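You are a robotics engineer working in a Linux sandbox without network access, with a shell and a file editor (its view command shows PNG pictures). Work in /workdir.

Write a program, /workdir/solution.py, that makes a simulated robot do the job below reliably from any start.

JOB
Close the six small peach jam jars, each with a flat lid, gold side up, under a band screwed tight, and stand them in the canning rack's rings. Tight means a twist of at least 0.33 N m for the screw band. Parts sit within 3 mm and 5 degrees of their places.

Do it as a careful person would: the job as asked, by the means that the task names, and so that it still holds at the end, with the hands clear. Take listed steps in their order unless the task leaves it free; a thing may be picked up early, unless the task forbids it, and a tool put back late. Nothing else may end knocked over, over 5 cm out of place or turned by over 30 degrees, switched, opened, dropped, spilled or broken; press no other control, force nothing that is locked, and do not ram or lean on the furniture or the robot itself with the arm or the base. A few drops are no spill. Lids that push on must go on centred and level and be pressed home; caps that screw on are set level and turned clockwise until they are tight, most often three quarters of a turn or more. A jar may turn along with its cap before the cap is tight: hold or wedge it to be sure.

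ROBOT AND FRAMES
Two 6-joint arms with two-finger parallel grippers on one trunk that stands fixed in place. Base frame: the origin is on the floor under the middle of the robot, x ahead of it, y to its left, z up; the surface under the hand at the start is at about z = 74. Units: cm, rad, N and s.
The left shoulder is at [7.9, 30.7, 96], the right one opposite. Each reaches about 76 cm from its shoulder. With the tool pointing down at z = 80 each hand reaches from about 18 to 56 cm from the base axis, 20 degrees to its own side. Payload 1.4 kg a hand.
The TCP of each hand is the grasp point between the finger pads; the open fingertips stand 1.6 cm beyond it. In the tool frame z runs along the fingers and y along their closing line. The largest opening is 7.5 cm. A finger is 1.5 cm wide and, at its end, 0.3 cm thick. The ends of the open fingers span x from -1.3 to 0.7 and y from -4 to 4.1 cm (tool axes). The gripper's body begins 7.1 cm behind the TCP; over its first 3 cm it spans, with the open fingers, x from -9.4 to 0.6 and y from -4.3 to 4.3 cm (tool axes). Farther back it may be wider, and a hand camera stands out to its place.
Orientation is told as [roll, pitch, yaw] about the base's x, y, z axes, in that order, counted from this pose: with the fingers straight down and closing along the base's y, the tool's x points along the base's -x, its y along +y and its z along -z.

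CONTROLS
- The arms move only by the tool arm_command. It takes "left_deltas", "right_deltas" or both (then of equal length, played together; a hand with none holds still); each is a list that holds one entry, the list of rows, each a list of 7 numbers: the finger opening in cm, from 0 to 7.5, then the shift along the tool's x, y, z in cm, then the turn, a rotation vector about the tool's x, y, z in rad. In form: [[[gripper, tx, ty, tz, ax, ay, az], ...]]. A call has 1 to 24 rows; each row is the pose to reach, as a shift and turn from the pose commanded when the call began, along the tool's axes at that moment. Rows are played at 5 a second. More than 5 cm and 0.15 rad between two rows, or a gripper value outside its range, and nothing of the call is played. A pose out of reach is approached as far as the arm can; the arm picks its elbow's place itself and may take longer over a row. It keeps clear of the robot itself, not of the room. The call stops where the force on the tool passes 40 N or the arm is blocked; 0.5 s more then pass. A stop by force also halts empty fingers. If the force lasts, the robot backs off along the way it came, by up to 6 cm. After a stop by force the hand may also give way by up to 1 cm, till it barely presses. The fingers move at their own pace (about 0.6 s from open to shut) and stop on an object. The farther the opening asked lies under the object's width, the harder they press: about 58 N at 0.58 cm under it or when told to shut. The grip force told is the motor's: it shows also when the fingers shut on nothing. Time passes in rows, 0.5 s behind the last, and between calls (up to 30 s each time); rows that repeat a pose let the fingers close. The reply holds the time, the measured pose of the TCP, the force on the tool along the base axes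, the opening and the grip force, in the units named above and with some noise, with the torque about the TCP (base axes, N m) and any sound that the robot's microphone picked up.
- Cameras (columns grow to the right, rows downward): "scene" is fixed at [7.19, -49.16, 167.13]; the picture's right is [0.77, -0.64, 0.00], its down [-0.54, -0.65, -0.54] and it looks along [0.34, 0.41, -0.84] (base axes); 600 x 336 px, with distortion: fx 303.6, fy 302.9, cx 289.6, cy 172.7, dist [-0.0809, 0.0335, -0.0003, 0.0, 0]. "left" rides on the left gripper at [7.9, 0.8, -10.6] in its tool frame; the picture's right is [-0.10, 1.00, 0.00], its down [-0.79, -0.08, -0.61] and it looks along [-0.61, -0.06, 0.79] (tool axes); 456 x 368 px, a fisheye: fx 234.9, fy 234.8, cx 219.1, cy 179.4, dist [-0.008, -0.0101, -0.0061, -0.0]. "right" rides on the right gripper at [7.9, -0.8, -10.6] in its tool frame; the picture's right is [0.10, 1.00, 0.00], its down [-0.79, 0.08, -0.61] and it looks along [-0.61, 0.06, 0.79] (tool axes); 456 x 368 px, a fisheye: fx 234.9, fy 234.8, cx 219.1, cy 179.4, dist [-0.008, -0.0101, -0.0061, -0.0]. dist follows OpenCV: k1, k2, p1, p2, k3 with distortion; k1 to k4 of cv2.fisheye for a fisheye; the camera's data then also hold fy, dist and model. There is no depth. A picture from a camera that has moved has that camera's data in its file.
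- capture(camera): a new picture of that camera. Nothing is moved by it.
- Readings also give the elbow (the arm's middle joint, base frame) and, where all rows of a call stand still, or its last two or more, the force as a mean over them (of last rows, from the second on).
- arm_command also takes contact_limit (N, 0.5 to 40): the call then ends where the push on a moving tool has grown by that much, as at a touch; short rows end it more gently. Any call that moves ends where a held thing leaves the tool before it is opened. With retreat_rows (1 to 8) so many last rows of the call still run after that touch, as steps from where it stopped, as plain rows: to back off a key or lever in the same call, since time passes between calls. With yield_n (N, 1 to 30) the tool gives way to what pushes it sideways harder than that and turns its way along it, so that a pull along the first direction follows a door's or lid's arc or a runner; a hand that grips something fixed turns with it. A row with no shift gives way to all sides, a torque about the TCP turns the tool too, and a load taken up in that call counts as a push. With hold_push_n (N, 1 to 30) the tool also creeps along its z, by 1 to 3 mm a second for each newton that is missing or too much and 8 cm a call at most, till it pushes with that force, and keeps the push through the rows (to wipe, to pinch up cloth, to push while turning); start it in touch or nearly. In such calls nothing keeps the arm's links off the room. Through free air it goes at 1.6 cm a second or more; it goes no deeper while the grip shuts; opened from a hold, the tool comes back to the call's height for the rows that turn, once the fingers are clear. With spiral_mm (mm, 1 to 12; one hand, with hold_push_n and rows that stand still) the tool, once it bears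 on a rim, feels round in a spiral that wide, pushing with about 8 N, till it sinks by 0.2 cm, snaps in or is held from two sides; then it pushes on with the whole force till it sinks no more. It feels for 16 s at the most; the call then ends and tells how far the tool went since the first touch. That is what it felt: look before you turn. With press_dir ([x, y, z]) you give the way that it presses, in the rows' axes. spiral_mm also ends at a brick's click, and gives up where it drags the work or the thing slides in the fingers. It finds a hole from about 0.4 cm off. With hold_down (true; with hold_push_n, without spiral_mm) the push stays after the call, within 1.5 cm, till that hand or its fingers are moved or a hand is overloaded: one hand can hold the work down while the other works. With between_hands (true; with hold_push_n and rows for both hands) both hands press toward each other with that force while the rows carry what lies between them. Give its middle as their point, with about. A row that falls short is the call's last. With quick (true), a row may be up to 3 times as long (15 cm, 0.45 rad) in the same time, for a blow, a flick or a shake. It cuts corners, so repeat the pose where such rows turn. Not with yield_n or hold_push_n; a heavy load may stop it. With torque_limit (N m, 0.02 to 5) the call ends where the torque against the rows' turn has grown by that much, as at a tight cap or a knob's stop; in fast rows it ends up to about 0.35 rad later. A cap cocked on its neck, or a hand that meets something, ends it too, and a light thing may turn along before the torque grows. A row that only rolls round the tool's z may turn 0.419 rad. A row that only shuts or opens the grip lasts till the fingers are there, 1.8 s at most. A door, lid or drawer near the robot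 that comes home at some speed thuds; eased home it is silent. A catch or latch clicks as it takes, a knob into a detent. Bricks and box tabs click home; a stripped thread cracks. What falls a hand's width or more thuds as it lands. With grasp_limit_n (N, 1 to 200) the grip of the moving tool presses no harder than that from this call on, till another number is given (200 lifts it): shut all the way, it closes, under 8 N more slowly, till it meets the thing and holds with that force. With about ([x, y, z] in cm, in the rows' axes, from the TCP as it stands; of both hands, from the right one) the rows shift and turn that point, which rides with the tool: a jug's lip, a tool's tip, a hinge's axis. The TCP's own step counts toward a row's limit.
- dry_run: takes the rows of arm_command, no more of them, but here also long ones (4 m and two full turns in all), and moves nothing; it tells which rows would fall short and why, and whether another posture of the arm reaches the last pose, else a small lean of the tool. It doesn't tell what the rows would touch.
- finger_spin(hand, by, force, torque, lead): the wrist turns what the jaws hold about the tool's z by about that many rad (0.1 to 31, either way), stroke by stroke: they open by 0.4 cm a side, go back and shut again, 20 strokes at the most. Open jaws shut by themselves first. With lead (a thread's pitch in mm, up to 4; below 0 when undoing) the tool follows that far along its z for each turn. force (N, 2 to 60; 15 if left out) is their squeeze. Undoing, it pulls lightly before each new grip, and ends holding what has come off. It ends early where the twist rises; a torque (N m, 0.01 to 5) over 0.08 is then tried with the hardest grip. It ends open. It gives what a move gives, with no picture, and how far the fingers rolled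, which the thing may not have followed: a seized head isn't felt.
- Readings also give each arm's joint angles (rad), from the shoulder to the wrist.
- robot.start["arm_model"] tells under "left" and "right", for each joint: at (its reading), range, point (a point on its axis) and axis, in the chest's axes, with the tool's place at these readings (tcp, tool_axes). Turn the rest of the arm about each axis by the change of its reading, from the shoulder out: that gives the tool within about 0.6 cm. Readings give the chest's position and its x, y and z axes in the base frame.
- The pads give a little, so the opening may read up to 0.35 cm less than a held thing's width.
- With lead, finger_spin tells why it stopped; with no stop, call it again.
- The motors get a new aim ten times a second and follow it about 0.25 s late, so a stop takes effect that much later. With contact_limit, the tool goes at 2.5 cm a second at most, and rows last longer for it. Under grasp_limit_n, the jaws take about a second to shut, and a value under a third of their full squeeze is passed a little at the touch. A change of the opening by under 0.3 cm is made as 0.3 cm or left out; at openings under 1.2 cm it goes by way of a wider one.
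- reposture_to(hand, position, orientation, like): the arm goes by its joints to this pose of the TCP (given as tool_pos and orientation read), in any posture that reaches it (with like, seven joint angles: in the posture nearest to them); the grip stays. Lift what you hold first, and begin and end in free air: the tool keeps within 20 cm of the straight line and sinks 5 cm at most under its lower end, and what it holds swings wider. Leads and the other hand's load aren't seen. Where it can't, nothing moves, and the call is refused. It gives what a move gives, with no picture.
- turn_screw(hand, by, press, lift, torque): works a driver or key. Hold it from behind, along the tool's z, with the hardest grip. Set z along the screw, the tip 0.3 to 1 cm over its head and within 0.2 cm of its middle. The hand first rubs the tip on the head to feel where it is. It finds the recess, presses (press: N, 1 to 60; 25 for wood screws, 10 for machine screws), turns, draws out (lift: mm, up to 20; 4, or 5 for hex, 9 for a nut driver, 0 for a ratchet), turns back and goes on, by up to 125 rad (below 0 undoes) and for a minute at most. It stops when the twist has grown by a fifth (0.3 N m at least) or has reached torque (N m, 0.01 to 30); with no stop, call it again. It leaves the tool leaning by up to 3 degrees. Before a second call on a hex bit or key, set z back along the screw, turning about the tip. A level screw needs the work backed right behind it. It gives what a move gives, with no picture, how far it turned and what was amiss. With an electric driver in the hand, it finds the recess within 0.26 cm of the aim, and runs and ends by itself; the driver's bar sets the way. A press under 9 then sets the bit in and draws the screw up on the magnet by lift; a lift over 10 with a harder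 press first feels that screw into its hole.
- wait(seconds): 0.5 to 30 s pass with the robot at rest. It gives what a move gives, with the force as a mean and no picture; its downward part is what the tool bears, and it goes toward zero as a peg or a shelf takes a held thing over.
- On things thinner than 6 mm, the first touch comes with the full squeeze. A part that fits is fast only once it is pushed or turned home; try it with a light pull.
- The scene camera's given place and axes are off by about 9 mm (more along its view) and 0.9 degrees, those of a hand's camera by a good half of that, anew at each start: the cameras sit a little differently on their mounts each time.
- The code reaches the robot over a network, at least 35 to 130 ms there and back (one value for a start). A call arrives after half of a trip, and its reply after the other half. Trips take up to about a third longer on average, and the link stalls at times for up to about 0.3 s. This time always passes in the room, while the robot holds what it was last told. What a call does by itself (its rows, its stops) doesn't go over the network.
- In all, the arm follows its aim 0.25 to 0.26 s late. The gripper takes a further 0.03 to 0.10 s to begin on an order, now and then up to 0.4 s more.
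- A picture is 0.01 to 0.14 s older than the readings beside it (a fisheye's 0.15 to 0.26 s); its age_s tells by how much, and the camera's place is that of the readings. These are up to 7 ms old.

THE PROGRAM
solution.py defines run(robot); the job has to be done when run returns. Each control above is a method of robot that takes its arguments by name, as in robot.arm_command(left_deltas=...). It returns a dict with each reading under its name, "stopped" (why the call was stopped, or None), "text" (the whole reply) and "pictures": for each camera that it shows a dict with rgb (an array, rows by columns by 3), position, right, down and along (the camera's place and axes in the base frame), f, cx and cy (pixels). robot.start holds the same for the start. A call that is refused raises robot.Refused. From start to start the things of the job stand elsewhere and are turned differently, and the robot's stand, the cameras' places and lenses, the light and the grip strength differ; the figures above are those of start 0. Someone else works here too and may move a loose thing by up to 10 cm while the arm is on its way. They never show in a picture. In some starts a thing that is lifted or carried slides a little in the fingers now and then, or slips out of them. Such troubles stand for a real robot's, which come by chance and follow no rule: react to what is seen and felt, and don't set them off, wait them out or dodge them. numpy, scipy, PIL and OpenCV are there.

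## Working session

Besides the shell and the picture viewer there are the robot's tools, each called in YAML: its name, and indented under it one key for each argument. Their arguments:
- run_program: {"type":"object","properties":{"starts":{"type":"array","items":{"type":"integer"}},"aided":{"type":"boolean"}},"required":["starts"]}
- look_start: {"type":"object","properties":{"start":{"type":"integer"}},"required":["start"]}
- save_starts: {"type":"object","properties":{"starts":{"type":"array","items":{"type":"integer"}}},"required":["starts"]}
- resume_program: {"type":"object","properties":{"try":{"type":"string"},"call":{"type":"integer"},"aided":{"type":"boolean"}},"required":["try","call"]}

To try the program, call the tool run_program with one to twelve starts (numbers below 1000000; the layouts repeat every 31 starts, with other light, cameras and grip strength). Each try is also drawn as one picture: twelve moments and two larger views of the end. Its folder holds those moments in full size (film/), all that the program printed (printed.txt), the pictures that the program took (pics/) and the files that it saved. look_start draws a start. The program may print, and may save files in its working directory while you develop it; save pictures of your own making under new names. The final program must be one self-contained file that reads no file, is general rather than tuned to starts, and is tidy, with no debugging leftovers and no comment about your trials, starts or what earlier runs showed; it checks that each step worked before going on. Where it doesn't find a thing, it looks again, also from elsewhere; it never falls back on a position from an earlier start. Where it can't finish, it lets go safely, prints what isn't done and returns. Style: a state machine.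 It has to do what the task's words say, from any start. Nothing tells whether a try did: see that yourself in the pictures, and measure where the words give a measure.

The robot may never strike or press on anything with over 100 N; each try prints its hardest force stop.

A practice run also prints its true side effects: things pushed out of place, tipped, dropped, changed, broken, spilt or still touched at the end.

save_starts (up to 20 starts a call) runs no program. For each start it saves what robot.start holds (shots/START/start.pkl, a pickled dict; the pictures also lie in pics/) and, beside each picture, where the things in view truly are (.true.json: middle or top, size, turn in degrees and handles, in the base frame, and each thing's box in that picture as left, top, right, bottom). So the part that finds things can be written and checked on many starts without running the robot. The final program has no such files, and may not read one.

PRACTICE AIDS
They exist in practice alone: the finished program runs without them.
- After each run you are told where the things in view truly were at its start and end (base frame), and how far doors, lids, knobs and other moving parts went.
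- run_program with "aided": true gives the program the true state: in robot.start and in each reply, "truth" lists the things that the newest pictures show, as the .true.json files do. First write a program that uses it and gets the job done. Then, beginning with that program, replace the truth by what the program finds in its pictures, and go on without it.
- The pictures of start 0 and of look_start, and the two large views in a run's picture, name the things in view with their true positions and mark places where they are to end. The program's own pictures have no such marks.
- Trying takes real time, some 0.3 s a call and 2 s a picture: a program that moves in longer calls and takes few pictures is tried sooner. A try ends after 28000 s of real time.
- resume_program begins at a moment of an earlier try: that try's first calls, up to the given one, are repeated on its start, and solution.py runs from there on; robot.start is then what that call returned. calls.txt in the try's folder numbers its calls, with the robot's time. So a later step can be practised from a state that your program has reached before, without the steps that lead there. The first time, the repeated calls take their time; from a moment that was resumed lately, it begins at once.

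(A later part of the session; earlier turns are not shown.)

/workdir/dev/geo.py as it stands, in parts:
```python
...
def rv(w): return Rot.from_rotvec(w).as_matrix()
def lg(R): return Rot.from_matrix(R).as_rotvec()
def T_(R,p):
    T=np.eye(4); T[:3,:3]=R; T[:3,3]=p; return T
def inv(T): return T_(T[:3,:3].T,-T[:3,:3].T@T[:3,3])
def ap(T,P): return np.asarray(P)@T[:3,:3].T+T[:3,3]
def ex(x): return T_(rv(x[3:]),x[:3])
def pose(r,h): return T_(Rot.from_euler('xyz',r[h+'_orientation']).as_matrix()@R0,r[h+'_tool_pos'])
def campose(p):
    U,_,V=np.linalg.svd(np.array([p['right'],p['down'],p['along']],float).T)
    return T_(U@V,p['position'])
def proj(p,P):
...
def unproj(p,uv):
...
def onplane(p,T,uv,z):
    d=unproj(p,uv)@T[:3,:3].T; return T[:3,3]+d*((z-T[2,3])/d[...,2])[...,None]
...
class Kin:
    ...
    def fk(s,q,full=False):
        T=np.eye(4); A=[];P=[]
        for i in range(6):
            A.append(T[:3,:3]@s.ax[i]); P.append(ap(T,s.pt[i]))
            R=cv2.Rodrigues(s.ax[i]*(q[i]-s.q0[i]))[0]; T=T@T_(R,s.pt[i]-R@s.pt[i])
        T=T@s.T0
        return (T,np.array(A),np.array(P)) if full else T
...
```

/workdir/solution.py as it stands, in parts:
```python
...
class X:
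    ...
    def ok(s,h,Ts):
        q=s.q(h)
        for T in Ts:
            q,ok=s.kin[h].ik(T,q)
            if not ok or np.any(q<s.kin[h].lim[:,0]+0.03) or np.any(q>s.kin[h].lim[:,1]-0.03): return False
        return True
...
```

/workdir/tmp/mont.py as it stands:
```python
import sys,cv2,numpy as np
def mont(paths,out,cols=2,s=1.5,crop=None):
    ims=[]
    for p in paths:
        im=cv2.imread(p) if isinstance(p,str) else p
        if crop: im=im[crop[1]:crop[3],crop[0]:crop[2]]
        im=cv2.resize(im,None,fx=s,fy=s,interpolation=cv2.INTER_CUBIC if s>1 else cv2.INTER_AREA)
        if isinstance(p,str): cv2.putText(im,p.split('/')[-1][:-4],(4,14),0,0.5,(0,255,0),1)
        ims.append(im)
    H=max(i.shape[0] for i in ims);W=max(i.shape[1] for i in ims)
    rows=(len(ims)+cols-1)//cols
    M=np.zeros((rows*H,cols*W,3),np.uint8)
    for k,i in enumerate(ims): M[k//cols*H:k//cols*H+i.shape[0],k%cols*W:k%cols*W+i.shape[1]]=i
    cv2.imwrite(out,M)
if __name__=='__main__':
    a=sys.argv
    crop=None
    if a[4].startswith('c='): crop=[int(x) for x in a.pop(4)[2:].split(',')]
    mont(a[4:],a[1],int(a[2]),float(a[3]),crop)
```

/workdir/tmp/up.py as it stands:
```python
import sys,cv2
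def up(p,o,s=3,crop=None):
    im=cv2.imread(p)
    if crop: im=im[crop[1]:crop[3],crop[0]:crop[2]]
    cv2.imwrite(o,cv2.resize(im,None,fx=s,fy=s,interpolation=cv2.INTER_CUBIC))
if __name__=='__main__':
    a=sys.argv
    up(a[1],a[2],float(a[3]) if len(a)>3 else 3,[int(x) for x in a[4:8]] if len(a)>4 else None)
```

```bash
cd /workdir
cat > dev/holes.py <<'E'
from scipy.spatial import cKDTree
from scipy.optimize import least_squares
def dark_spots(rgb):
    g=cv2.GaussianBlur(rgb.astype(np.float32).mean(2),(0,0),0.6)
    bg=cv2.morphologyEx(g,cv2.MORPH_CLOSE,cv2.getStructuringElement(cv2.MORPH_ELLIPSE,(15,15)))
    d=(bg-g)/(bg+5)
    n,lab,st,_=cv2.connectedComponentsWithStats(((d>0.3)&(bg>70)).astype(np.uint8))
    out=[]
    for i in range(1,n):
        x,y,w,h,a=st[i]
        if a<3 or a>170 or max(w,h)>17 or a<0.5*w*h or max(w,h)>3*min(w,h) or x<2 or y<2: continue
        m=cv2.dilate((lab[y-2:y+h+2,x-2:x+w+2]==i).astype(np.uint8),np.ones((3,3),np.uint8))
        wt=np.clip(d[y-2:y+h+2,x-2:x+w+2]-0.15,0,0.3)*m
        Y,X=np.mgrid[0:wt.shape[0],0:wt.shape[1]]
        out.append((x-2+(wt*X).sum()/wt.sum(),y-2+(wt*Y).sum()/wt.sum(),a))
    return np.array(out).reshape(-1,3)
def lattice(p,T,z=74.3,pitch=2.0):
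    S=dark_spots(p['rgb'])
    if len(S)<12: return None
    rays=unproj(p,S[:,:2]); dw=rays@T[:3,:3].T; k=dw[:,2]<-0.25
    S,rays=S[k],rays[k]
    if len(S)<12: return None
    P=onplane(p,T,S[:,:2],z)[:,:2]; tree=cKDTree(P)
    D,I=tree.query(P,5); V=P[I[:,1:]]-P[:,None]
    ang=np.exp(4j*np.arctan2(V[...,1],V[...,0])).mean(1)
    sc=np.abs(ang)-np.abs(D[:,1:]/pitch-1).max(1)
    best=None
    for s in np.argsort(-sc)[:6]:
        if sc[s]<0.55: break
        a=np.angle(ang[s])/4; B=np.array([[np.cos(a),np.sin(a)],[-np.sin(a),np.cos(a)]])
        G=(P-P[s])@B.T/D[s,1:].mean(); ok=None
        for rad in (1.5,2.3,3.2,4.5,6.5,9,17,17):
            N=np.round(G); ok=(np.abs(G-N).max(1)<(0.25 if rad<3 else 0.14))&(np.linalg.norm(N,axis=1)<rad)
            if ok.sum()<4: break
            if ok.sum()<12: G=np.c_[P,np.ones(len(P))]@np.linalg.lstsq(np.c_[P[ok],np.ones(ok.sum())],N[ok],rcond=None)[0]
            else:
                H,_=cv2.findHomography(P[ok],N[ok])
                if H is None: break
                G=cv2.perspectiveTransform(P[None],H)[0]
        if best is None or ok.sum()>len(best[0]): best=(S[ok,:2],N[ok].astype(int),a)
    return best if best is not None and len(best[0])>=14 else None
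def pnp(p,T,uv,P):
    f=lambda x:(proj(p,ap(inv(T@ex(x)),P))-uv).ravel()
    r=least_squares(f,np.zeros(6),loss='soft_l1',f_scale=0.3)
    return T@ex(r.x),np.linalg.norm(r.fun.reshape(-1,2),axis=1)
E
cat > tmp/t2.py <<'E'
exec(open('dev/geo.py').read()); exec(open('dev/holes.py').read())
import pickle,sys
out={}
for s in (0,7,10,16):
    log=pickle.load(open(f'runs/004_start{s}/log.pkl','rb'))
    rack=[t for t in log[0][1]['truth'] if 'rack' in t['name']][0]
    Tr=T_(rv([0,0,np.radians(rack['yaw'])]),rack['centre'][:2]+[74.3])
    out[s]={'rack':Tr,'model':log[0][1]['arm_model'],'obs':[]}
    for e in log:
        if e[0]!='pic' or e[2]!='rack': continue
        _,h,tag,p,r,tr,cmd=e; T=campose(p)
        L=lattice(p,T)
        if L is None: continue
        uv,N,a=L
        k=int(np.round((np.radians(rack['yaw'])-a)/(np.pi/2)))
        for _ in range(k%4): N=np.c_[N[:,1],-N[:,0]]
        lo,hi=N.min(0),N.max(0); ext=hi-lo+1
        if tuple(ext)!=(14,9):
            if s==0: print(s,h,'ext',ext,len(N))
            full=False
        else: full=True
        est=ap(inv(Tr),onplane(p,T,uv,74.3))[:,:2]/2+[6.5,4]
        off=np.round(np.median(est-N,0)).astype(int)
        off=np.where(ext==[14,9],-lo,off); N=N+off
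        P=ap(Tr,np.c_[(N-[6.5,4])*2,np.zeros(len(N))])
        Tt,res=pnp(p,T,uv,P)
        q=np.array(r[h+'_joint angles'])[J]
        out[s]['obs'].append(dict(h=h,uv=uv,N=N,T=T,Tt=Tt,q=q,tool=pose(r,h),cmd=cmd,full=full,p={k:v for k,v in p.items() if k!='rgb'}))
        E=inv(T)@Tt; X=inv(pose(r,h))@T
        if s==0: print(h[0],len(N),'%.2f'%np.median(res),q.round(2),'dp',(X[:3,:3]@E[:3,3]).round(2),'rot tool',np.degrees(X[:3,:3]@lg(E[:3,:3])).round(1),'rot w',np.degrees(T[:3,:3]@lg(E[:3,:3])).round(1))
    print(s,len(out[s]['obs']))
pickle.dump(out,open('tmp/cal.pkl','wb'))
E
python3 tmp/t2.py
```

```text
0 left ext [23  9] 106
l 106 0.10 [0.31 0.42 1.64 0.91 1.61 0.25] dp [-0.66 -1.15  0.76] rot tool [-0.4  0.1 -3.9] rot w [-0.3  0.1  3.9]
l 107 0.08 [0.65 0.39 1.74 0.63 1.63 0.15] dp [-0.66 -1.25  0.85] rot tool [-0.7  0.2 -3.8] rot w [-0.6  0.5  3.8]
l 94 0.09 [ 0.75  0.65  1.29  1.12  1.57 -0.04] dp [-0.83 -1.24  0.95] rot tool [-0.8  0.3 -4. ] rot w [ 0.5 -0.1  4. ]
0 left ext [16  9] 103
l 103 0.08 [0.8  0.15 1.64 0.82 1.74 0.15] dp [-0.56 -1.4   0.83] rot tool [-0.9  0.2 -3.6] rot w [-0.9  0.6  3.6]
l 59 0.13 [ 0.39 -0.2   2.17  0.72  1.46 -0.23] dp [-0.62 -1.48  0.72] rot tool [-0.7  0.3 -3.7] rot w [-0.7  0.8  3.6]
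0 left ext [12 10] 48
l 48 0.09 [ 0.79  0.81  0.69  1.28  1.59 -0.79] dp [-0.43  0.59  1.23] rot tool [ 0.1  0.9 -3.8] rot w [-0.1  1.   3.8]
0 left ext [21 10] 100
l 100 0.10 [ 0.34  0.42  1.6   0.65  1.48 -0.17] dp [-0.57 -1.41  0.69] rot tool [-0.6  0.5 -3.7] rot w [-0.7  1.   3.5]
l 95 0.07 [ 0.82  0.15  1.66  0.91  1.54 -0.04] dp [-0.63 -1.33  0.88] rot tool [-0.8  0.4 -3.7] rot w [-0.2  0.9  3.6]
l 90 0.08 [ 0.84  0.42  1.69  0.75  1.53 -0.13] dp [-0.72 -1.19  0.9 ] rot tool [-0.8  0.5 -3.8] rot w [0.2 0.5 3.9]
0 left ext [26 21] 97
l 97 0.09 [ 0.53 -0.04  2.05  0.44  1.54 -0.04] dp [-0.57 -1.44  0.63] rot tool [-0.7  0.4 -3.5] rot w [-1.2  1.2  3.2]
0 left ext [16  9] 106
l 106 0.10 [0.6  0.47 1.53 1.02 1.6  1.03] dp [-0.69 -1.16  1.01] rot tool [-0.3 -0.7 -3.8] rot w [ 0.2 -0.3  3.8]
0 left ext [15 12] 95
l 95 0.11 [ 0.56  0.2   1.66  1.05  1.52 -0.21] dp [-0.71 -1.4   0.78] rot tool [-0.6  0.4 -3.6] rot w [0.1 0.4 3.7]
l 109 0.09 [0.58 0.51 1.16 1.24 1.59 0.28] dp [-0.62 -1.31  0.91] rot tool [-0.8 -0.  -3.9] rot w [-0.1  0.2  4. ]
0 left ext [22 20] 89
l 89 0.09 [ 0.46  0.24  1.74  0.44  1.67 -0.54] dp [ 0.9  -0.31  0.09] rot tool [-0.1  0.8 -3.5] rot w [-1.7  1.1  3. ]
0 left ext [14 18] 108
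l 108 0.09 [0.53 0.9  0.84 1.15 1.64 0.26] dp [-0.55 -1.13  0.91] rot tool [-0.7 -0.  -3.9] rot w [-0.3  0.1  3.9]
0 left ext [21 23] 109
l 109 0.10 [ 0.78  0.17  1.96  0.91  1.58 -1.09] dp [-2.86 -0.61  0.73] rot tool [ 0.2  1.2 -3.9] rot w [0.9 0.1 4. ]
0 left ext [14 11] 83
l 83 0.09 [ 0.3  -0.2   2.07  0.8   1.49  0.25] dp [ 1.22 -1.49 -0.2 ] rot tool [-0.5 -0.  -3.6] rot w [-1.   0.7  3.4]
0 left ext [27 13] 81
l 81 0.10 [0.25 0.1  1.98 0.49 1.44 1.41] dp [ 0.    0.55 -0.08] rot tool [ 0.  -0.7 -4. ] rot w [-1.4  0.7  3.7]
0 left ext [14 11] 105
l 105 0.08 [ 0.7   0.38  1.71  0.65  1.5  -0.16] dp [-1.76  0.31  1.34] rot tool [-0.7  0.5 -3.8] rot w [-0.2  1.   3.8]
0 left ext [26  9] 102
l 102 0.10 [ 0.45  0.5   1.23  1.25  1.59 -0.82] dp [-0.88 -1.54  0.71] rot tool [-0.1  0.7 -3.7] rot w [0.2 0.3 3.8]
0 left ext [18  9] 54
l 54 0.13 [ 0.53 -0.22  2.17  0.82  1.65 -0.16] dp [-0.72 -1.49  0.64] rot tool [-0.7  0.4 -3.8] rot w [-0.6  0.3  3.8]
0 left ext [14 10] 81
l 81 0.12 [ 0.42 -0.21  2.35  0.3   1.27  0.84] dp [-0.58 -1.05  0.87] rot tool [-0.5 -0.5 -3.6] rot w [-1.1  1.7  3. ]
l 85 0.10 [0.7  0.33 1.46 0.76 1.74 0.26] dp [-0.41 -1.32  0.79] rot tool [-0.8  0.  -3.6] rot w [-1.3  0.6  3.4]
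0 left ext [13 14] 84
l 84 0.09 [ 0.91  0.41  1.71  0.54  1.67 -0.18] dp [-1.37  0.42  1.54] rot tool [-0.8  0.7 -3.6] rot w [-0.4  0.8  3.7]
0 left ext [24 13] 106
l 106 0.09 [0.45 0.61 1.35 1.25 1.59 1.25] dp [ 2.17 -1.31  0.99] rot tool [ 0.1 -0.8 -3.7] rot w [ 0.7 -0.8  3.7]
0 left ext [13  9] 75
l 75 0.08 [0.2  0.67 1.15 1.36 1.57 1.19] dp [ 0.77 -2.24  0.93] rot tool [ 0.2 -0.4 -3.8] rot w [ 0.4 -0.4  3.8]
r 110 0.10 [0.68 0.55 1.37 0.8  1.55 1.54] dp [ 0.58 -0.04  0.08] rot tool [-0.6 -1.3 -0.2] rot w [-0.5 -1.2 -0.4]
0 right ext [15 15] 78
r 78 0.10 [ 0.85  0.36  1.51  1.13  1.54 -0.17] dp [ 0.5   0.59 -0.09] rot tool [ 1.1 -0.3  0.1] rot w [-0.3 -1.  -0.2]
r 100 0.09 [0.87 0.46 1.42 0.89 1.57 0.01] dp [ 0.59  0.53 -0.16] rot tool [ 0.8 -0.3 -0. ] rot w [-0.2 -0.8 -0.3]
r 106 0.12 [ 0.54  0.7   1.08  1.06  1.57 -0.02] dp [ 0.55  0.49 -0.06] rot tool [ 0.7 -0.6  0. ] rot w [-0.3 -0.9 -0.2]
r 89 0.11 [0.87 0.28 1.89 0.21 1.64 0.07] dp [ 0.62  0.58 -0.28] rot tool [ 0.4 -0.3 -0.2] rot w [-0.1 -0.5 -0.1]
0 right ext [18 22] 59
r 59 0.21 [ 0.5  -0.13  2.36  0.42  1.3   0.78] dp [ 0.4  -0.02  0.09] rot tool [-0.  -1.1 -0.5] rot w [-0.3 -1.2 -0.1]
r 107 0.09 [0.82 0.74 1.12 1.   1.61 0.14] dp [ 0.63  0.53 -0.01] rot tool [ 0.8 -0.6  0. ] rot w [-0.2 -0.9 -0.2]
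0 right ext [20 10] 102
r 102 0.09 [ 0.77  0.8   1.04  0.9   1.53 -0.12] dp [ 0.57  0.71 -0.11] rot tool [ 0.8 -0.2 -0.2] rot w [-0.4 -0.7 -0.2]
r 80 0.09 [ 0.93  0.42  1.34  1.34  1.58 -0.31] dp [ 0.43  0.68 -0.09] rot tool [ 1.1 -0.2  0.1] rot w [-0.2 -1.1 -0.2]
r 95 0.09 [ 0.92  0.8   0.96  1.01  1.53 -0.12] dp [ 2.17 -0.31 -0.75] rot tool [ 0.8 -0.  -0.2] rot w [-0.4 -0.7 -0.1]
0 right ext [26 12] 98
r 98 0.10 [0.84 0.59 1.27 0.77 1.6  0.04] dp [ 0.64  0.69 -0.18] rot tool [ 0.5 -0.3 -0.3] rot w [-0.2 -0.6 -0. ]
r 86 0.07 [0.29 0.33 1.97 0.13 1.26 1.32] dp [ 0.51  0.07 -0.09] rot tool [-0.3 -0.8 -0.3] rot w [-0.5 -0.8 -0.4]
0 right ext [15  9] 99
r 99 0.09 [0.64 0.58 1.52 0.33 1.71 1.04] dp [ 0.72  0.12 -0.2 ] rot tool [-0.3 -0.9 -0.1] rot w [-0.  -0.9 -0.2]
0 right ext [16 10] 75
r 75 0.11 [ 0.83 -0.07  2.31  0.53  1.54 -1.33] dp [ 0.27  0.6  -0.36] rot tool [0.6 0.8 0. ] rot w [-0.3 -0.9 -0.4]
0 right ext [15 21] 76
r 76 0.10 [ 0.79  0.45  1.68  0.33  1.62 -0.34] dp [ 0.51  0.71 -0.28] rot tool [ 0.4 -0.2 -0.2] rot w [-0.1 -0.5 -0. ]
0 right ext [7 9] 55
r 55 0.08 [ 0.98  0.88  0.86  1.15  1.61 -0.74] dp [ 0.3   0.79 -0.14] rot tool [0.8 0.5 0. ] rot w [-0.4 -0.8 -0.2]
0 right ext [22  9] 94
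r 94 0.10 [0.68 0.28 1.7  0.48 1.31 1.18] dp [ 0.83  0.06 -0.07] rot tool [ 0.1 -1.  -0.4] rot w [-0.5 -0.9 -0.3]
0 right ext [18 11] 75
r 75 0.15 [ 0.52  0.16  2.12  0.2   1.57 -0.22] dp [ 0.54  0.45 -0.1 ] rot tool [ 0.3 -0.7 -0.1] rot w [ 0.2 -0.7 -0. ]
r 85 0.10 [0.84 0.42 1.51 0.79 1.56 1.02] dp [0.69 0.11 0.09] rot tool [ 0.1 -1.3 -0.1] rot w [-0.3 -1.3 -0.4]
r 72 0.11 [ 0.5   0.04  2.1   0.22  1.43 -0.22] dp [ 0.52  0.49 -0.27] rot tool [ 0.4 -0.4 -0.2] rot w [-0.1 -0.6 -0.2]
r 99 0.10 [ 0.67  0.45  1.7   0.36  1.56 -0.02] dp [ 0.63  0.44 -0.2 ] rot tool [ 0.5 -0.5 -0.1] rot w [-0.  -0.7 -0.2]
0 right ext [20  9] 80
r 80 0.10 [0.69 0.21 2.04 0.28 1.59 0.03] dp [ 0.6   0.42 -0.17] rot tool [ 0.5 -0.6 -0.1] rot w [-0.  -0.8 -0.3]
0 right ext [15  9] 74
r 74 0.11 [ 0.5   0.3   1.7   0.42  1.42 -0.17] dp [ 0.6   0.57 -0.21] rot tool [ 0.4 -0.4 -0.1] rot w [-0.  -0.6 -0.2]
r 95 0.10 [ 0.54  1.02  0.53  1.36  1.51 -0.26] dp [ 0.52  0.48 -0.06] rot tool [ 0.8 -0.3  0.1] rot w [-0.3 -0.7 -0.3]
r 80 0.08 [0.87 0.34 1.69 0.68 1.53 0.39] dp [ 0.72  0.39 -0.06] rot tool [ 0.6 -0.7 -0.2] rot w [-0.2 -0.9 -0.2]
r 98 0.10 [0.74 0.14 2.2  0.13 1.7  1.4 ] dp [ 0.61  0.03 -0.13] rot tool [-0.6 -0.9 -0.3] rot w [-0.2 -1.1 -0.2]
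0 52
7 52
10 52
16 52
```

```bash
cd /workdir; cat > tmp/t3.py <<'E'
exec(open('dev/geo.py').read()); exec(open('dev/holes.py').read())
import pickle,sys
np.set_printoptions(linewidth=200,suppress=True,precision=2)
D=pickle.load(open('tmp/cal.pkl','rb'))
def grav(k,q):
    T,A,P=k.fk(q,True)
    pts=[((P[1]+P[2])/2,1.2,1),((P[2]+P[3])/2,1.0,2),(P[3],0.4,3),(P[4],0.4,4),(ap(T,[-4.0,0,-10]),0.7,5)]
    tau=np.zeros(6)
    for c,m,j in pts:
        for i in range(j+1): tau[i]+=A[i]@np.cross((c-P[i])/100,[0,0,-9.8*m])
    return tau
for s,d in D.items():
    for h in ('left','right'):
        k=Kin(d['model'][h]); O=[o for o in d['obs'] if o['h']==h]
        for i,o in enumerate(O):
            N=o['N']; med=np.median(N,0)
            best=max(((((N>=[a,b])&(N<[a+14,b+9])).all(1).sum(),-abs(a)-abs(b),a,b) for a in range(-3,4) for b in range(-3,4)))
            N=N-best[2:]; ok=((N>=0)&(N<[14,9])).all(1); o['N']=N[ok]; o['uv']=o['uv'][ok]
            P=ap(d['rack'],np.c_[(o['N']-[6.5,4])*2,np.zeros(ok.sum())]); o['Tt'],_=pnp(o['p'],o['T'],o['uv'],P)
            o['tau']=grav(k,o['q']); o['dq']=o['q']-O[i-1]['q'] if i else np.zeros(6)
            o['F']=k.fk(o['q'])
        X0=Rot.from_matrix([(inv(o['F'])@o['T'])[:3,:3] for o in O]).mean().as_matrix(); X0=T_(X0,np.mean([(inv(o['F'])@o['T'])[:3,3] for o in O],0))
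        if s==0: print('FK vs given cam',np.std([(inv(o['F'])@o['T'])[:3,3] for o in O],0),np.std([(inv(o['tool'])@o['T'])[:3,3] for o in O],0))
        def model(x,o,mode):
            dq=x[:6].copy()
            if mode>=1: dq+=x[12:18]*o['tau']
            if mode>=2: dq+=x[18:24]*np.tanh(o['tau']/0.1)
            if mode>=3: dq+=x[24:30]*np.tanh(o['dq']/0.03)
            B=ex(np.r_[x[30:33],0,0,0]) 
            return B@k.fk(o['q']+dq)@inv(o['F'])@o['T']@inv(X0)@ex(x[6:12])@X0
        def res(x,mode,raw=False):
            R=[]
            for o in O:
                M=model(x,o,mode); E=inv(M@inv(X0))@o['Tt']@inv(X0)
                R.append(np.r_[E[:3,3]/0.05,np.degrees(lg(E[:3,:3]))/0.1])
            R=np.array(R)
            if raw: return R*np.r_[[.5]*3,[.1]*3]
            return np.r_[R.ravel(),x[:6]/0.04,x[6:9]/0.5,x[9:12]/0.01,x[12:18]/0.02,x[18:30]/0.01,x[30:33]/0.1]
        for mode in (0,1,2,3):
            r=least_squares(res,np.zeros(33),args=(mode,),loss='cauchy',f_scale=3,max_nfev=25); x=r.x
            R=res(x,mode,True); good=np.abs(R[:,:3]).max(1)<8
            print(s,h,mode,good.sum(),'rms mm/deg',R[good].std(0),'off',np.degrees(x[:6]),'cam',x[6:9],np.degrees(x[9:12]))
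            if mode==3: print('     comp',np.degrees(x[12:18]),'bl',np.degrees(x[18:24]),'dir',np.degrees(x[24:30]),'base',x[30:33])
pickle.dump(D,open('tmp/cal2.pkl','wb'))
E
time python3 tmp/t3.py
```

```text
FK vs given cam [0.03 0.03 0.03] [0.03 0.03 0.02]
0 left 0 24 rms mm/deg [0.66 0.96 0.65 0.14 0.11 0.12] off [-0.22  0.25 -0.2   0.16  0.91  3.42] cam [-0.78 -0.57  0.38] [ 0.31  0.13 -0.12]
0 left 1 24 rms mm/deg [0.68 0.94 0.64 0.12 0.09 0.13] off [-0.14 -0.21  0.22 -0.05  0.93  5.33] cam [-0.76 -0.42  0.51] [0.31 0.11 1.71]
0 left 2 24 rms mm/deg [0.69 0.9  0.64 0.12 0.1  0.12] off [-0.18 -0.3   0.12 -0.29  0.9   3.41] cam [-0.8  -0.55  0.55] [ 0.29  0.1  -0.17]
0 left 3 24 rms mm/deg [0.63 0.5  0.58 0.1  0.09 0.11] off [-0.22  0.18 -0.48 -0.24  0.88  2.24] cam [-0.82 -0.64  0.49] [ 0.3   0.12 -1.28]
     comp [ 0.    0.01  0.03  0.26 -0.04 -0.09] bl [ 0.    0.01 -0.03  0.35  0.03 -0.22] dir [-0.13  0.03  0.04  0.04 -0.04 -0.02] base [-0.3  -0.2  -0.34]
FK vs given cam [0.03 0.03 0.02] [0.02 0.03 0.02]
0 right 0 25 rms mm/deg [0.57 0.67 0.41 0.13 0.16 0.19] off [ 0.66  0.16 -0.11 -0.4   1.2   0.48] cam [ 0.31  0.33 -0.33] [-0.26 -0.12 -0.05]
0 right 1 25 rms mm/deg [0.55 0.6  0.43 0.12 0.14 0.18] off [ 0.66 -0.62 -0.89 -0.32  1.21  0.49] cam [ 0.29  0.34 -0.24] [-0.26 -0.12 -0.05]
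0 right 2 25 rms mm/deg [0.54 0.6  0.43 0.12 0.14 0.16] off [ 0.67 -0.56 -0.82 -0.37  1.21  0.54] cam [ 0.29  0.34 -0.23] [-0.26 -0.12 -0.05]
0 right 3 25 rms mm/deg [0.41 0.53 0.48 0.09 0.11 0.11] off [ 0.65 -0.24 -0.88 -0.27  1.21  0.48] cam [ 0.28  0.34 -0.25] [-0.26 -0.15 -0.02]
     comp [-0.    0.02  0.19 -0.19 -0.79  0.18] bl [-0.   -0.01 -0.05  0.    0.07  0.47] dir [-0.09 -0.03 -0.05 -0.08 -0.08 -0.09] base [-0.15 -0.27 -0.17]
7 left 0 22 rms mm/deg [0.69 0.72 0.88 0.17 0.15 0.18] off [ 0.41 -0.15  0.22 -2.    1.94  0.13] cam [-0.5   0.14 -0.06] [-0.01  0.07 -0.08]
7 left 1 22 rms mm/deg [0.67 0.68 0.86 0.16 0.15 0.18] off [ 0.42 -0.63  0.49 -2.11  1.94  0.13] cam [-0.51  0.14  0.11] [ 0.    0.05 -0.08]
7 left 2 22 rms mm/deg [0.67 0.68 0.86 0.16 0.15 0.17] off [ 0.42 -0.59  0.45 -2.12  1.95  0.14] cam [-0.51  0.14  0.11] [ 0.    0.05 -0.08]
7 left 3 22 rms mm/deg [0.67 0.58 0.83 0.14 0.15 0.14] off [ 0.4  -0.32 -0.03 -2.19  1.94  0.14] cam [-0.53  0.12  0.11] [ 0.01  0.05 -0.04]
     comp [ 0.    0.02  0.06  0.44 -0.4  -0.25] bl [ 0.   -0.02 -0.   -0.03 -0.01 -0.74] dir [-0.1   0.05 -0.    0.01 -0.   -0.13] base [-0.81 -0.02 -0.16]
7 right 0 20 rms mm/deg [0.73 1.   0.8  0.2  0.28 0.24] off [ 0.59  0.01  0.74 -0.44  2.63 -0.1 ] cam [-0.79  0.44  1.13] [-0.5  -0.1  -0.11]
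7 right 1 20 rms mm/deg [0.62 0.87 0.79 0.15 0.29 0.25] off [ 0.61 -1.32 -0.27 -0.48  2.68  0.51] cam [-0.83  0.42  1.48] [-0.54 -0.11 -0.7 ]
7 right 2 20 rms mm/deg [0.61 0.87 0.79 0.15 0.29 0.24] off [ 0.61 -1.2  -0.12 -0.69  2.69  0.66] cam [-0.83  0.41  1.48] [-0.55 -0.12 -0.84]
7 right 3 20 rms mm/deg [0.63 0.6  0.73 0.12 0.26 0.22] off [ 0.67 -0.97 -0.93 -0.72  2.75  0.41] cam [-0.85  0.41  1.4 ] [-0.6  -0.1  -0.51]
     comp [-0.    0.08  0.3   0.47 -0.68  0.21] bl [-0.   -0.02 -0.05  0.54  0.16  0.57] dir [-0.14 -0.04  0.03 -0.05 -0.03 -0.02] base [ 0.03  0.19 -0.14]
10 left 0 23 rms mm/deg [0.72 1.03 1.06 0.11 0.16 0.18] off [ 0.25 -0.23  0.31  3.84 -0.03 -4.37] cam [-0.19 -0.16 -0.43] [-0.13 -0.29  0.23]
10 left 1 23 rms mm/deg [0.65 1.   1.04 0.11 0.15 0.18] off [ 0.27 -0.56  1.74  3.84 -0.01 -4.37] cam [-0.19 -0.15 -0.39] [-0.11 -0.29  0.21]
10 left 2 23 rms mm/deg [0.64 1.   1.05 0.11 0.15 0.18] off [ 0.28 -0.52  1.65  3.65 -0.01 -4.36] cam [-0.19 -0.15 -0.39] [-0.11 -0.29  0.21]
10 left 3 23 rms mm/deg [0.54 0.74 0.94 0.11 0.14 0.16] off [ 0.2  -0.29  2.01  3.41 -0.02 -4.46] cam [-0.19 -0.15 -0.53] [-0.11 -0.28  0.21]
     comp [-0.    0.01 -0.35  0.63  0.09 -0.24] bl [ 0.   -0.02  0.12  0.18  0.04 -0.69] dir [-0.12 -0.12 -0.12 -0.   -0.05 -0.08] base [ 1.84 -0.2  -0.95]
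10 right 0 26 rms mm/deg [0.79 0.85 0.71 0.14 0.19 0.17] off [ 0.18  0.07  0.59  0.05  1.84 -0.42] cam [0.45 0.14 0.43] [-0.27 -0.56 -0.04]
10 right 1 26 rms mm/deg [0.75 0.77 0.72 0.14 0.2  0.17] off [ 0.18 -0.34  0.33  0.14  1.83 -0.43] cam [0.45 0.14 0.45] [-0.26 -0.55 -0.03]
10 right 2 26 rms mm/deg [0.75 0.77 0.72 0.14 0.19 0.17] off [ 0.18 -0.33  0.35  0.12  1.83 -0.42] cam [0.45 0.14 0.45] [-0.26 -0.55 -0.04]
10 right 3 26 rms mm/deg [0.6  0.58 0.74 0.11 0.19 0.16] off [ 0.2  -0.03 -0.03  0.09  1.89 -0.46] cam [0.49 0.15 0.48] [-0.3  -0.53  0.02]
     comp [ 0.    0.02  0.07  0.12 -0.52  0.21] bl [ 0.   -0.   -0.    0.01  0.1   0.59] dir [-0.11 -0.03  0.01 -0.01 -0.05 -0.04] base [-0.2   0.27 -0.08]
16 left 0 23 rms mm/deg [0.74 0.88 0.61 0.1  0.09 0.14] off [ 0.66 -0.07  0.07 -1.92  1.46  0.13] cam [-0.15 -0.24  0.12] [-0.19 -0.31 -0.03]
16 left 1 23 rms mm/deg [0.72 0.88 0.64 0.1  0.08 0.14] off [ 0.68 -0.43 -0.1  -1.96  1.48  0.14] cam [-0.17 -0.24  0.22] [-0.18 -0.31 -0.03]
16 left 2 23 rms mm/deg [0.72 0.88 0.64 0.1  0.08 0.13] off [ 0.69 -0.4  -0.08 -1.82  1.48  0.22] cam [-0.16 -0.24  0.23] [-0.17 -0.32  0.04]
16 left 3 23 rms mm/deg [0.65 0.59 0.6  0.09 0.08 0.12] off [ 0.68 -0.22 -0.16 -1.83  1.5   0.14] cam [-0.14 -0.26  0.13] [-0.16 -0.28 -0.02]
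     comp [-0.    0.02  0.04  0.15  0.11 -0.05] bl [ 0.   -0.01 -0.01 -0.13  0.03 -0.12] dir [-0.11 -0.04 -0.06 -0.03 -0.02 -0.06] base [-0.73  0.04 -0.33]
16 right 0 24 rms mm/deg [0.73 0.69 0.49 0.12 0.18 0.16] off [-0.29  0.26  0.66  0.81 -0.02  2.35] cam [-0.31 -0.07  0.58] [-0.3  -0.45  0.2 ]
16 right 1 24 rms mm/deg [0.62 0.64 0.46 0.1  0.17 0.16] off [-0.3  -0.23 -1.05  0.79 -0.02  2.33] cam [-0.31 -0.08  0.75] [-0.31 -0.41  0.21]
16 right 2 24 rms mm/deg [0.57 0.64 0.46 0.09 0.16 0.15] off [-0.34 -0.21 -0.93 -0.34 -0.05  2.3 ] cam [-0.3  -0.08  0.75] [-0.29 -0.39  0.21]
16 right 3 24 rms mm/deg [0.49 0.58 0.46 0.07 0.15 0.14] off [-0.36  0.19 -1.15 -0.42 -0.05  2.31] cam [-0.27 -0.09  0.66] [-0.29 -0.38  0.19]
     comp [ 0.    0.01  0.31  0.03 -1.35  0.21] bl [ 0.    0.01 -0.07  1.28  0.31  0.56] dir [-0.08 -0.03 -0.03 -0.03 -0.04  0.  ] base [ 0.31  0.02 -0.02]
real	1m48.666s
user	1m48.550s
sys	0m0.052s
```

```bash
cd /workdir
python3 - <<'E'
import sys; sys.path.insert(0,'tmp')
from mont import mont
import pickle
L=[pickle.load(open(f'shots/{s}/start.pkl','rb'))['pictures'] for s in range(20)]
mont([p['scene']['rgb'][...,::-1].copy() for p in L],'tmp/a.png',4,0.8)
mont([p['left' if i%2 else 'right']['rgb'][...,::-1].copy() for i,p in enumerate(L)],'tmp/b.png',5,0.85)
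E
```

```text
(no output)
```

View /workdir/tmp/a.png

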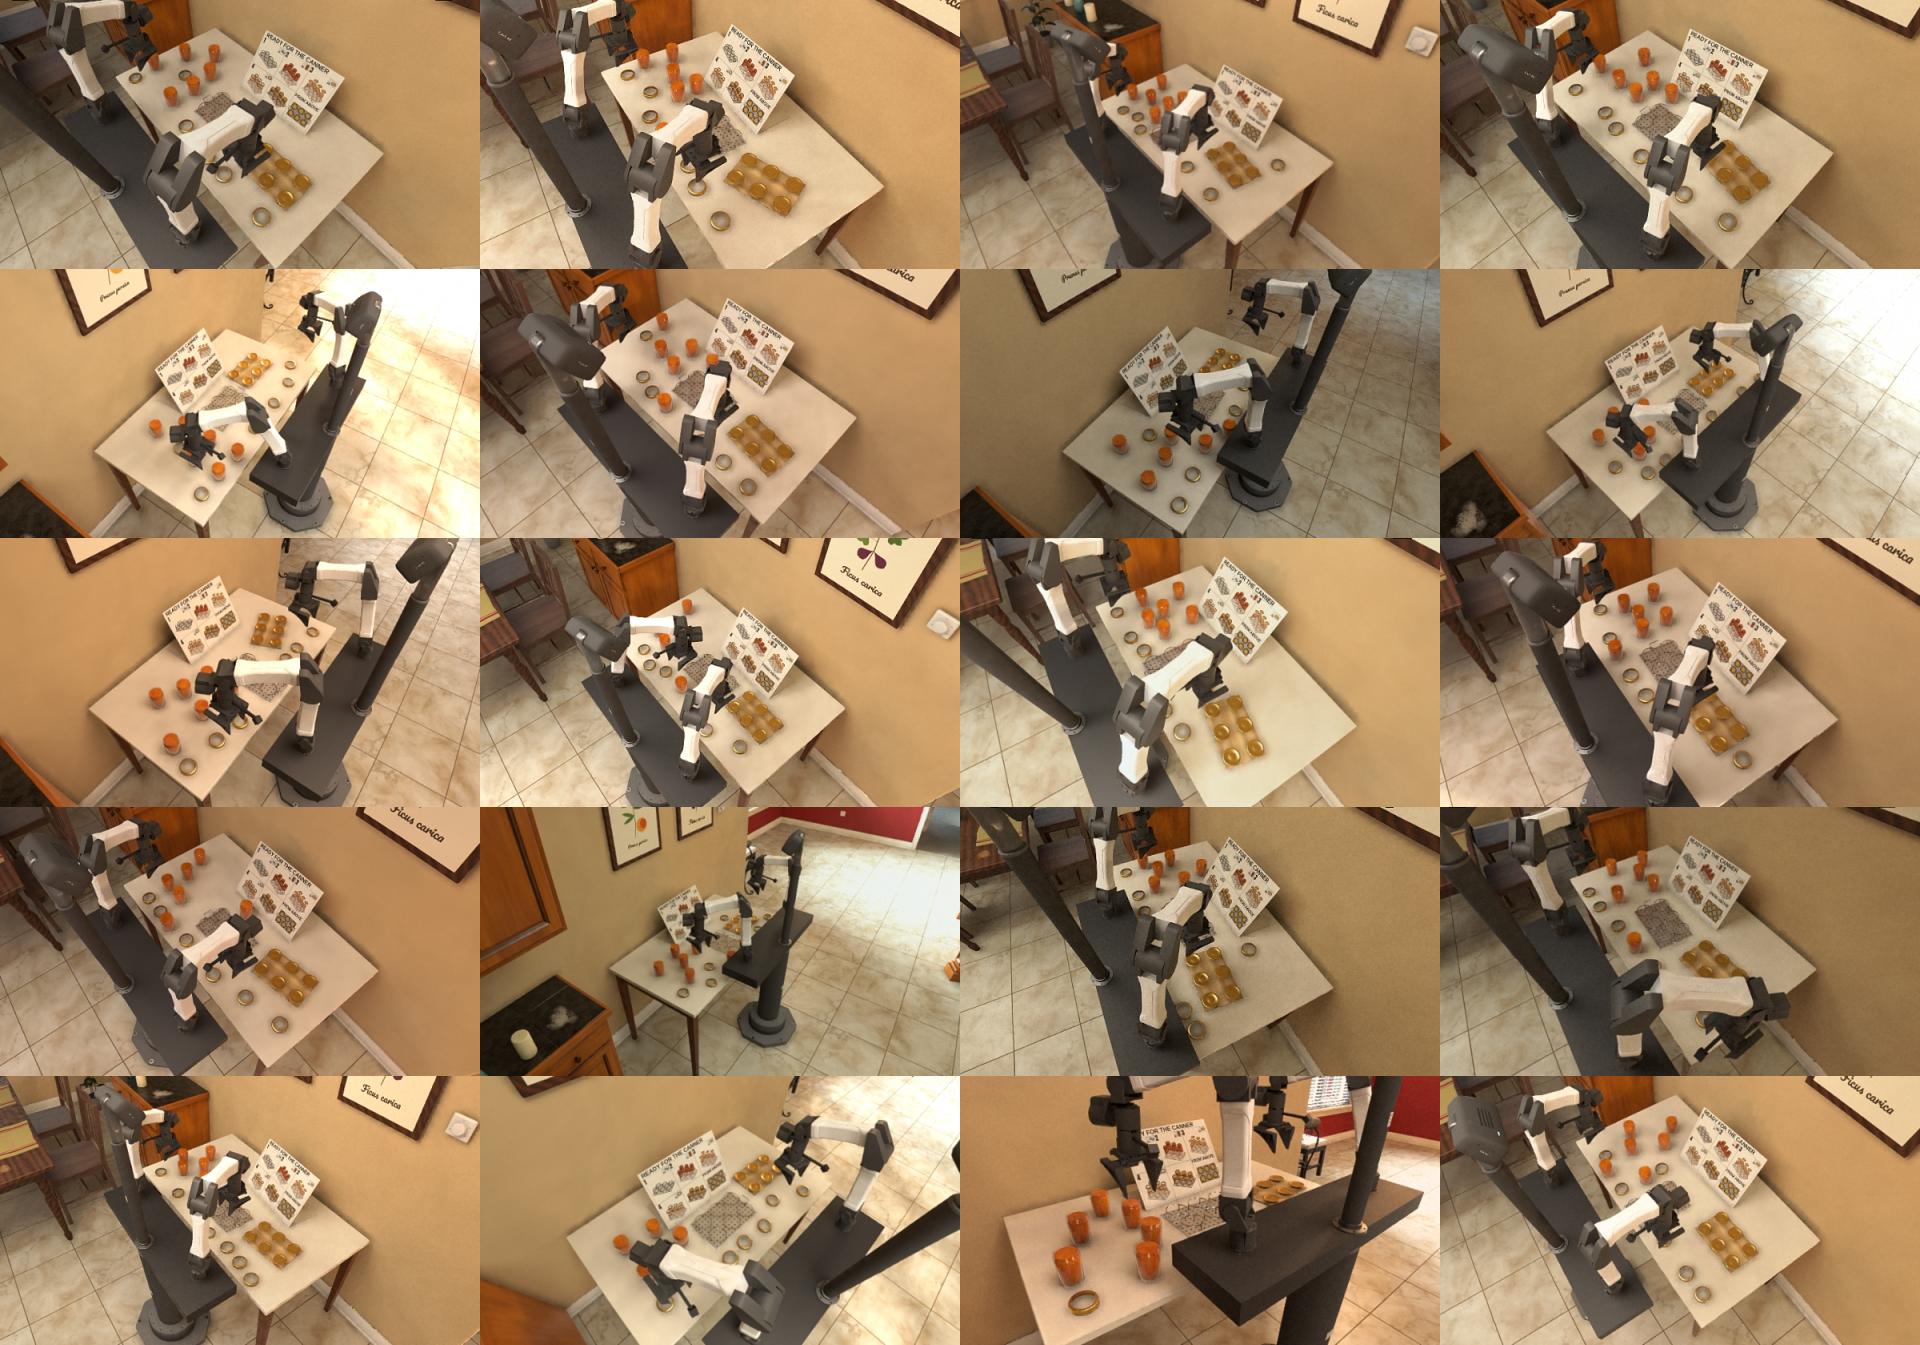

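View /workdir/tmp/b.png

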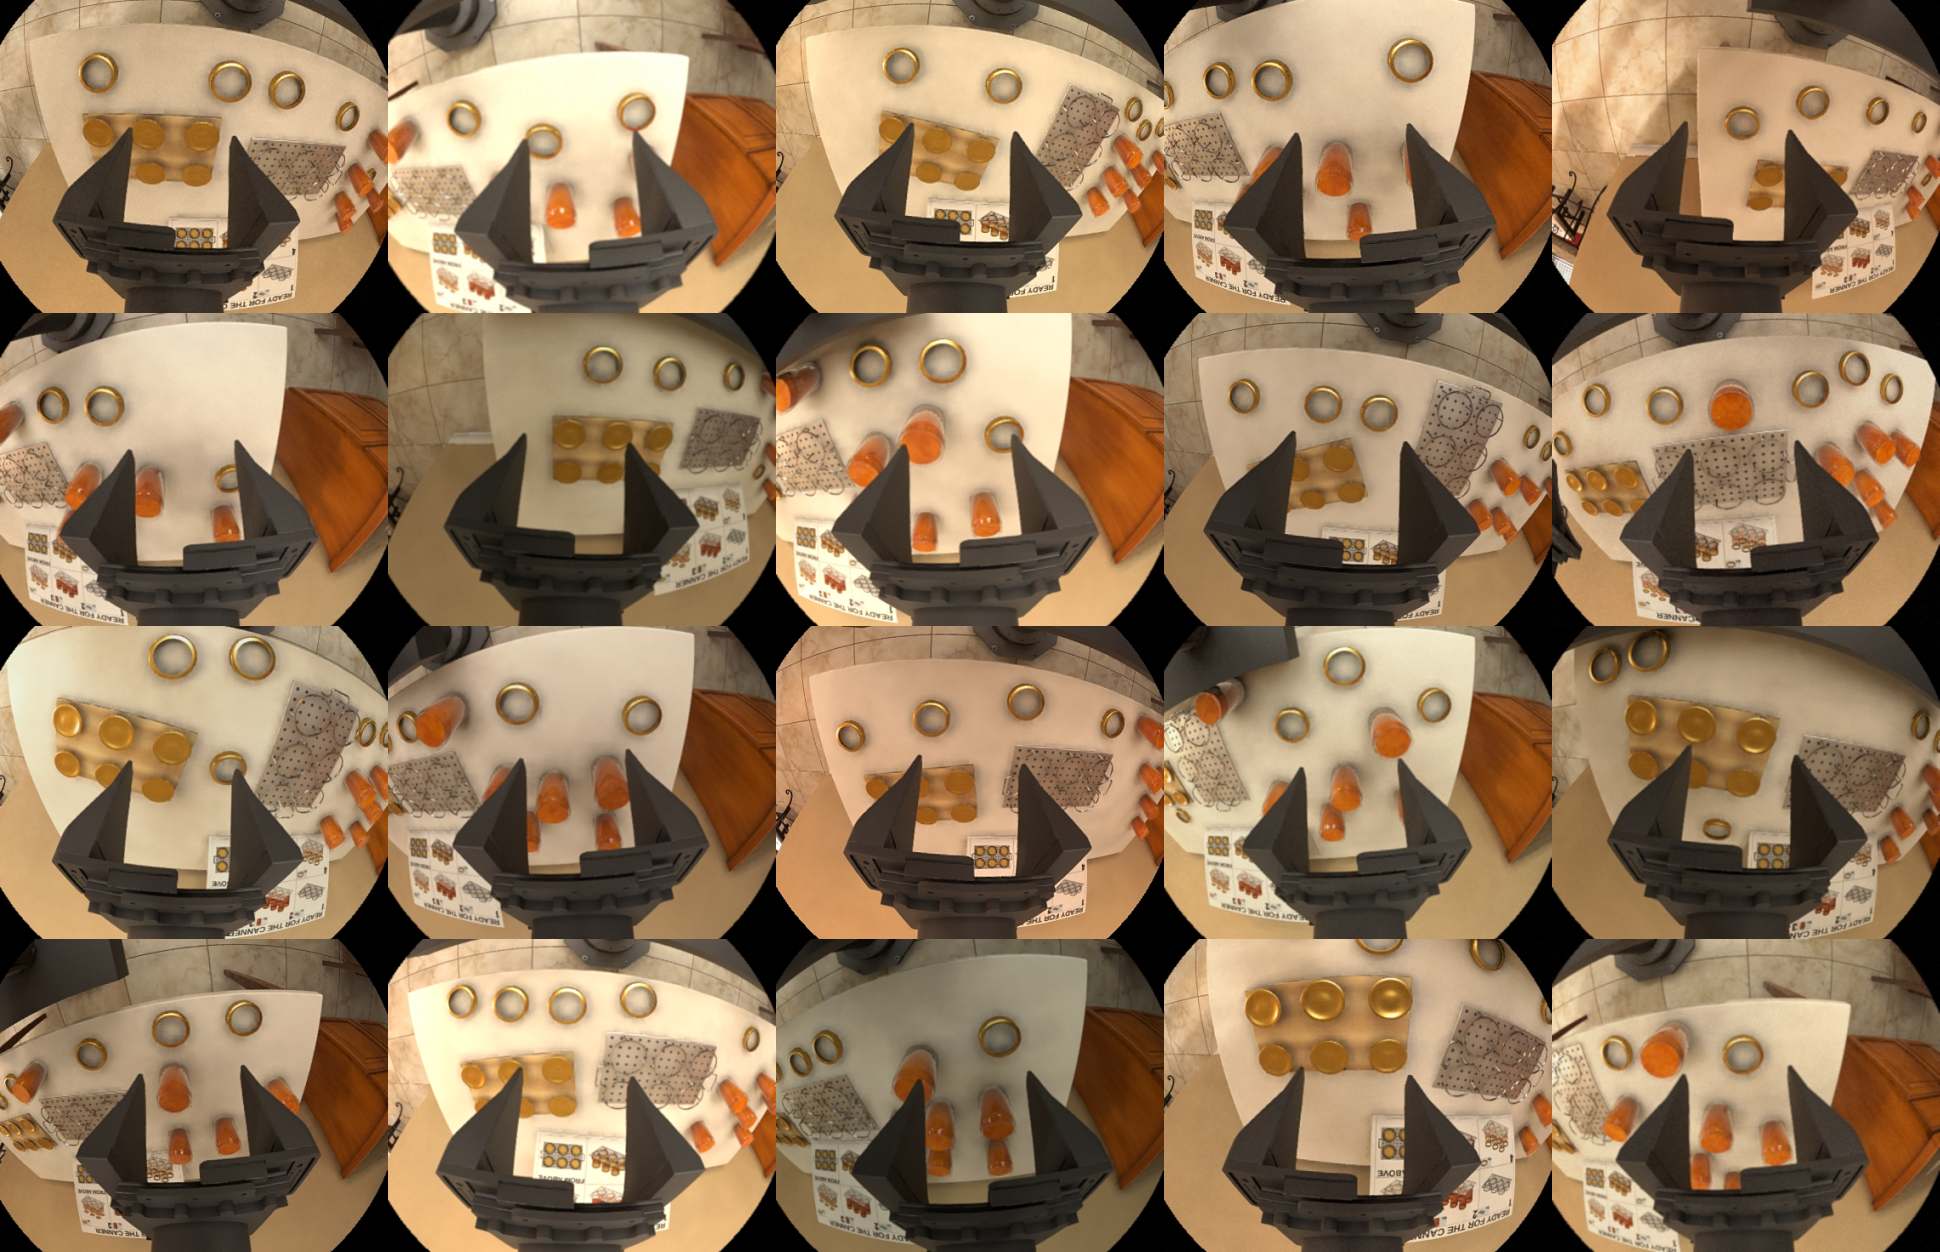

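```bash
cd /workdir; python3 - <<'E'
import sys; sys.path.insert(0,'tmp')
from mont import mont
import pickle,numpy as np,cv2
log=pickle.load(open('runs/004_start0/log.pkl','rb'))
G=[e for e in log if e[0]=='pic' and e[2]=='g']
print([e[4][e[1]+'_finger_gap'] for e in G])
ims=[(255*(e[3]['rgb'][...,::-1]/255.)**0.6).astype(np.uint8) for e in G]
mont([ims[4],ims[6],ims[7],ims[0]],'tmp/a.png',2,2.5,crop=(50,130,410,368))
E
```

```text
[7.5, 5.0, 2.5, 0.0, 7.5, 5.0, 2.5, 0.0]
```

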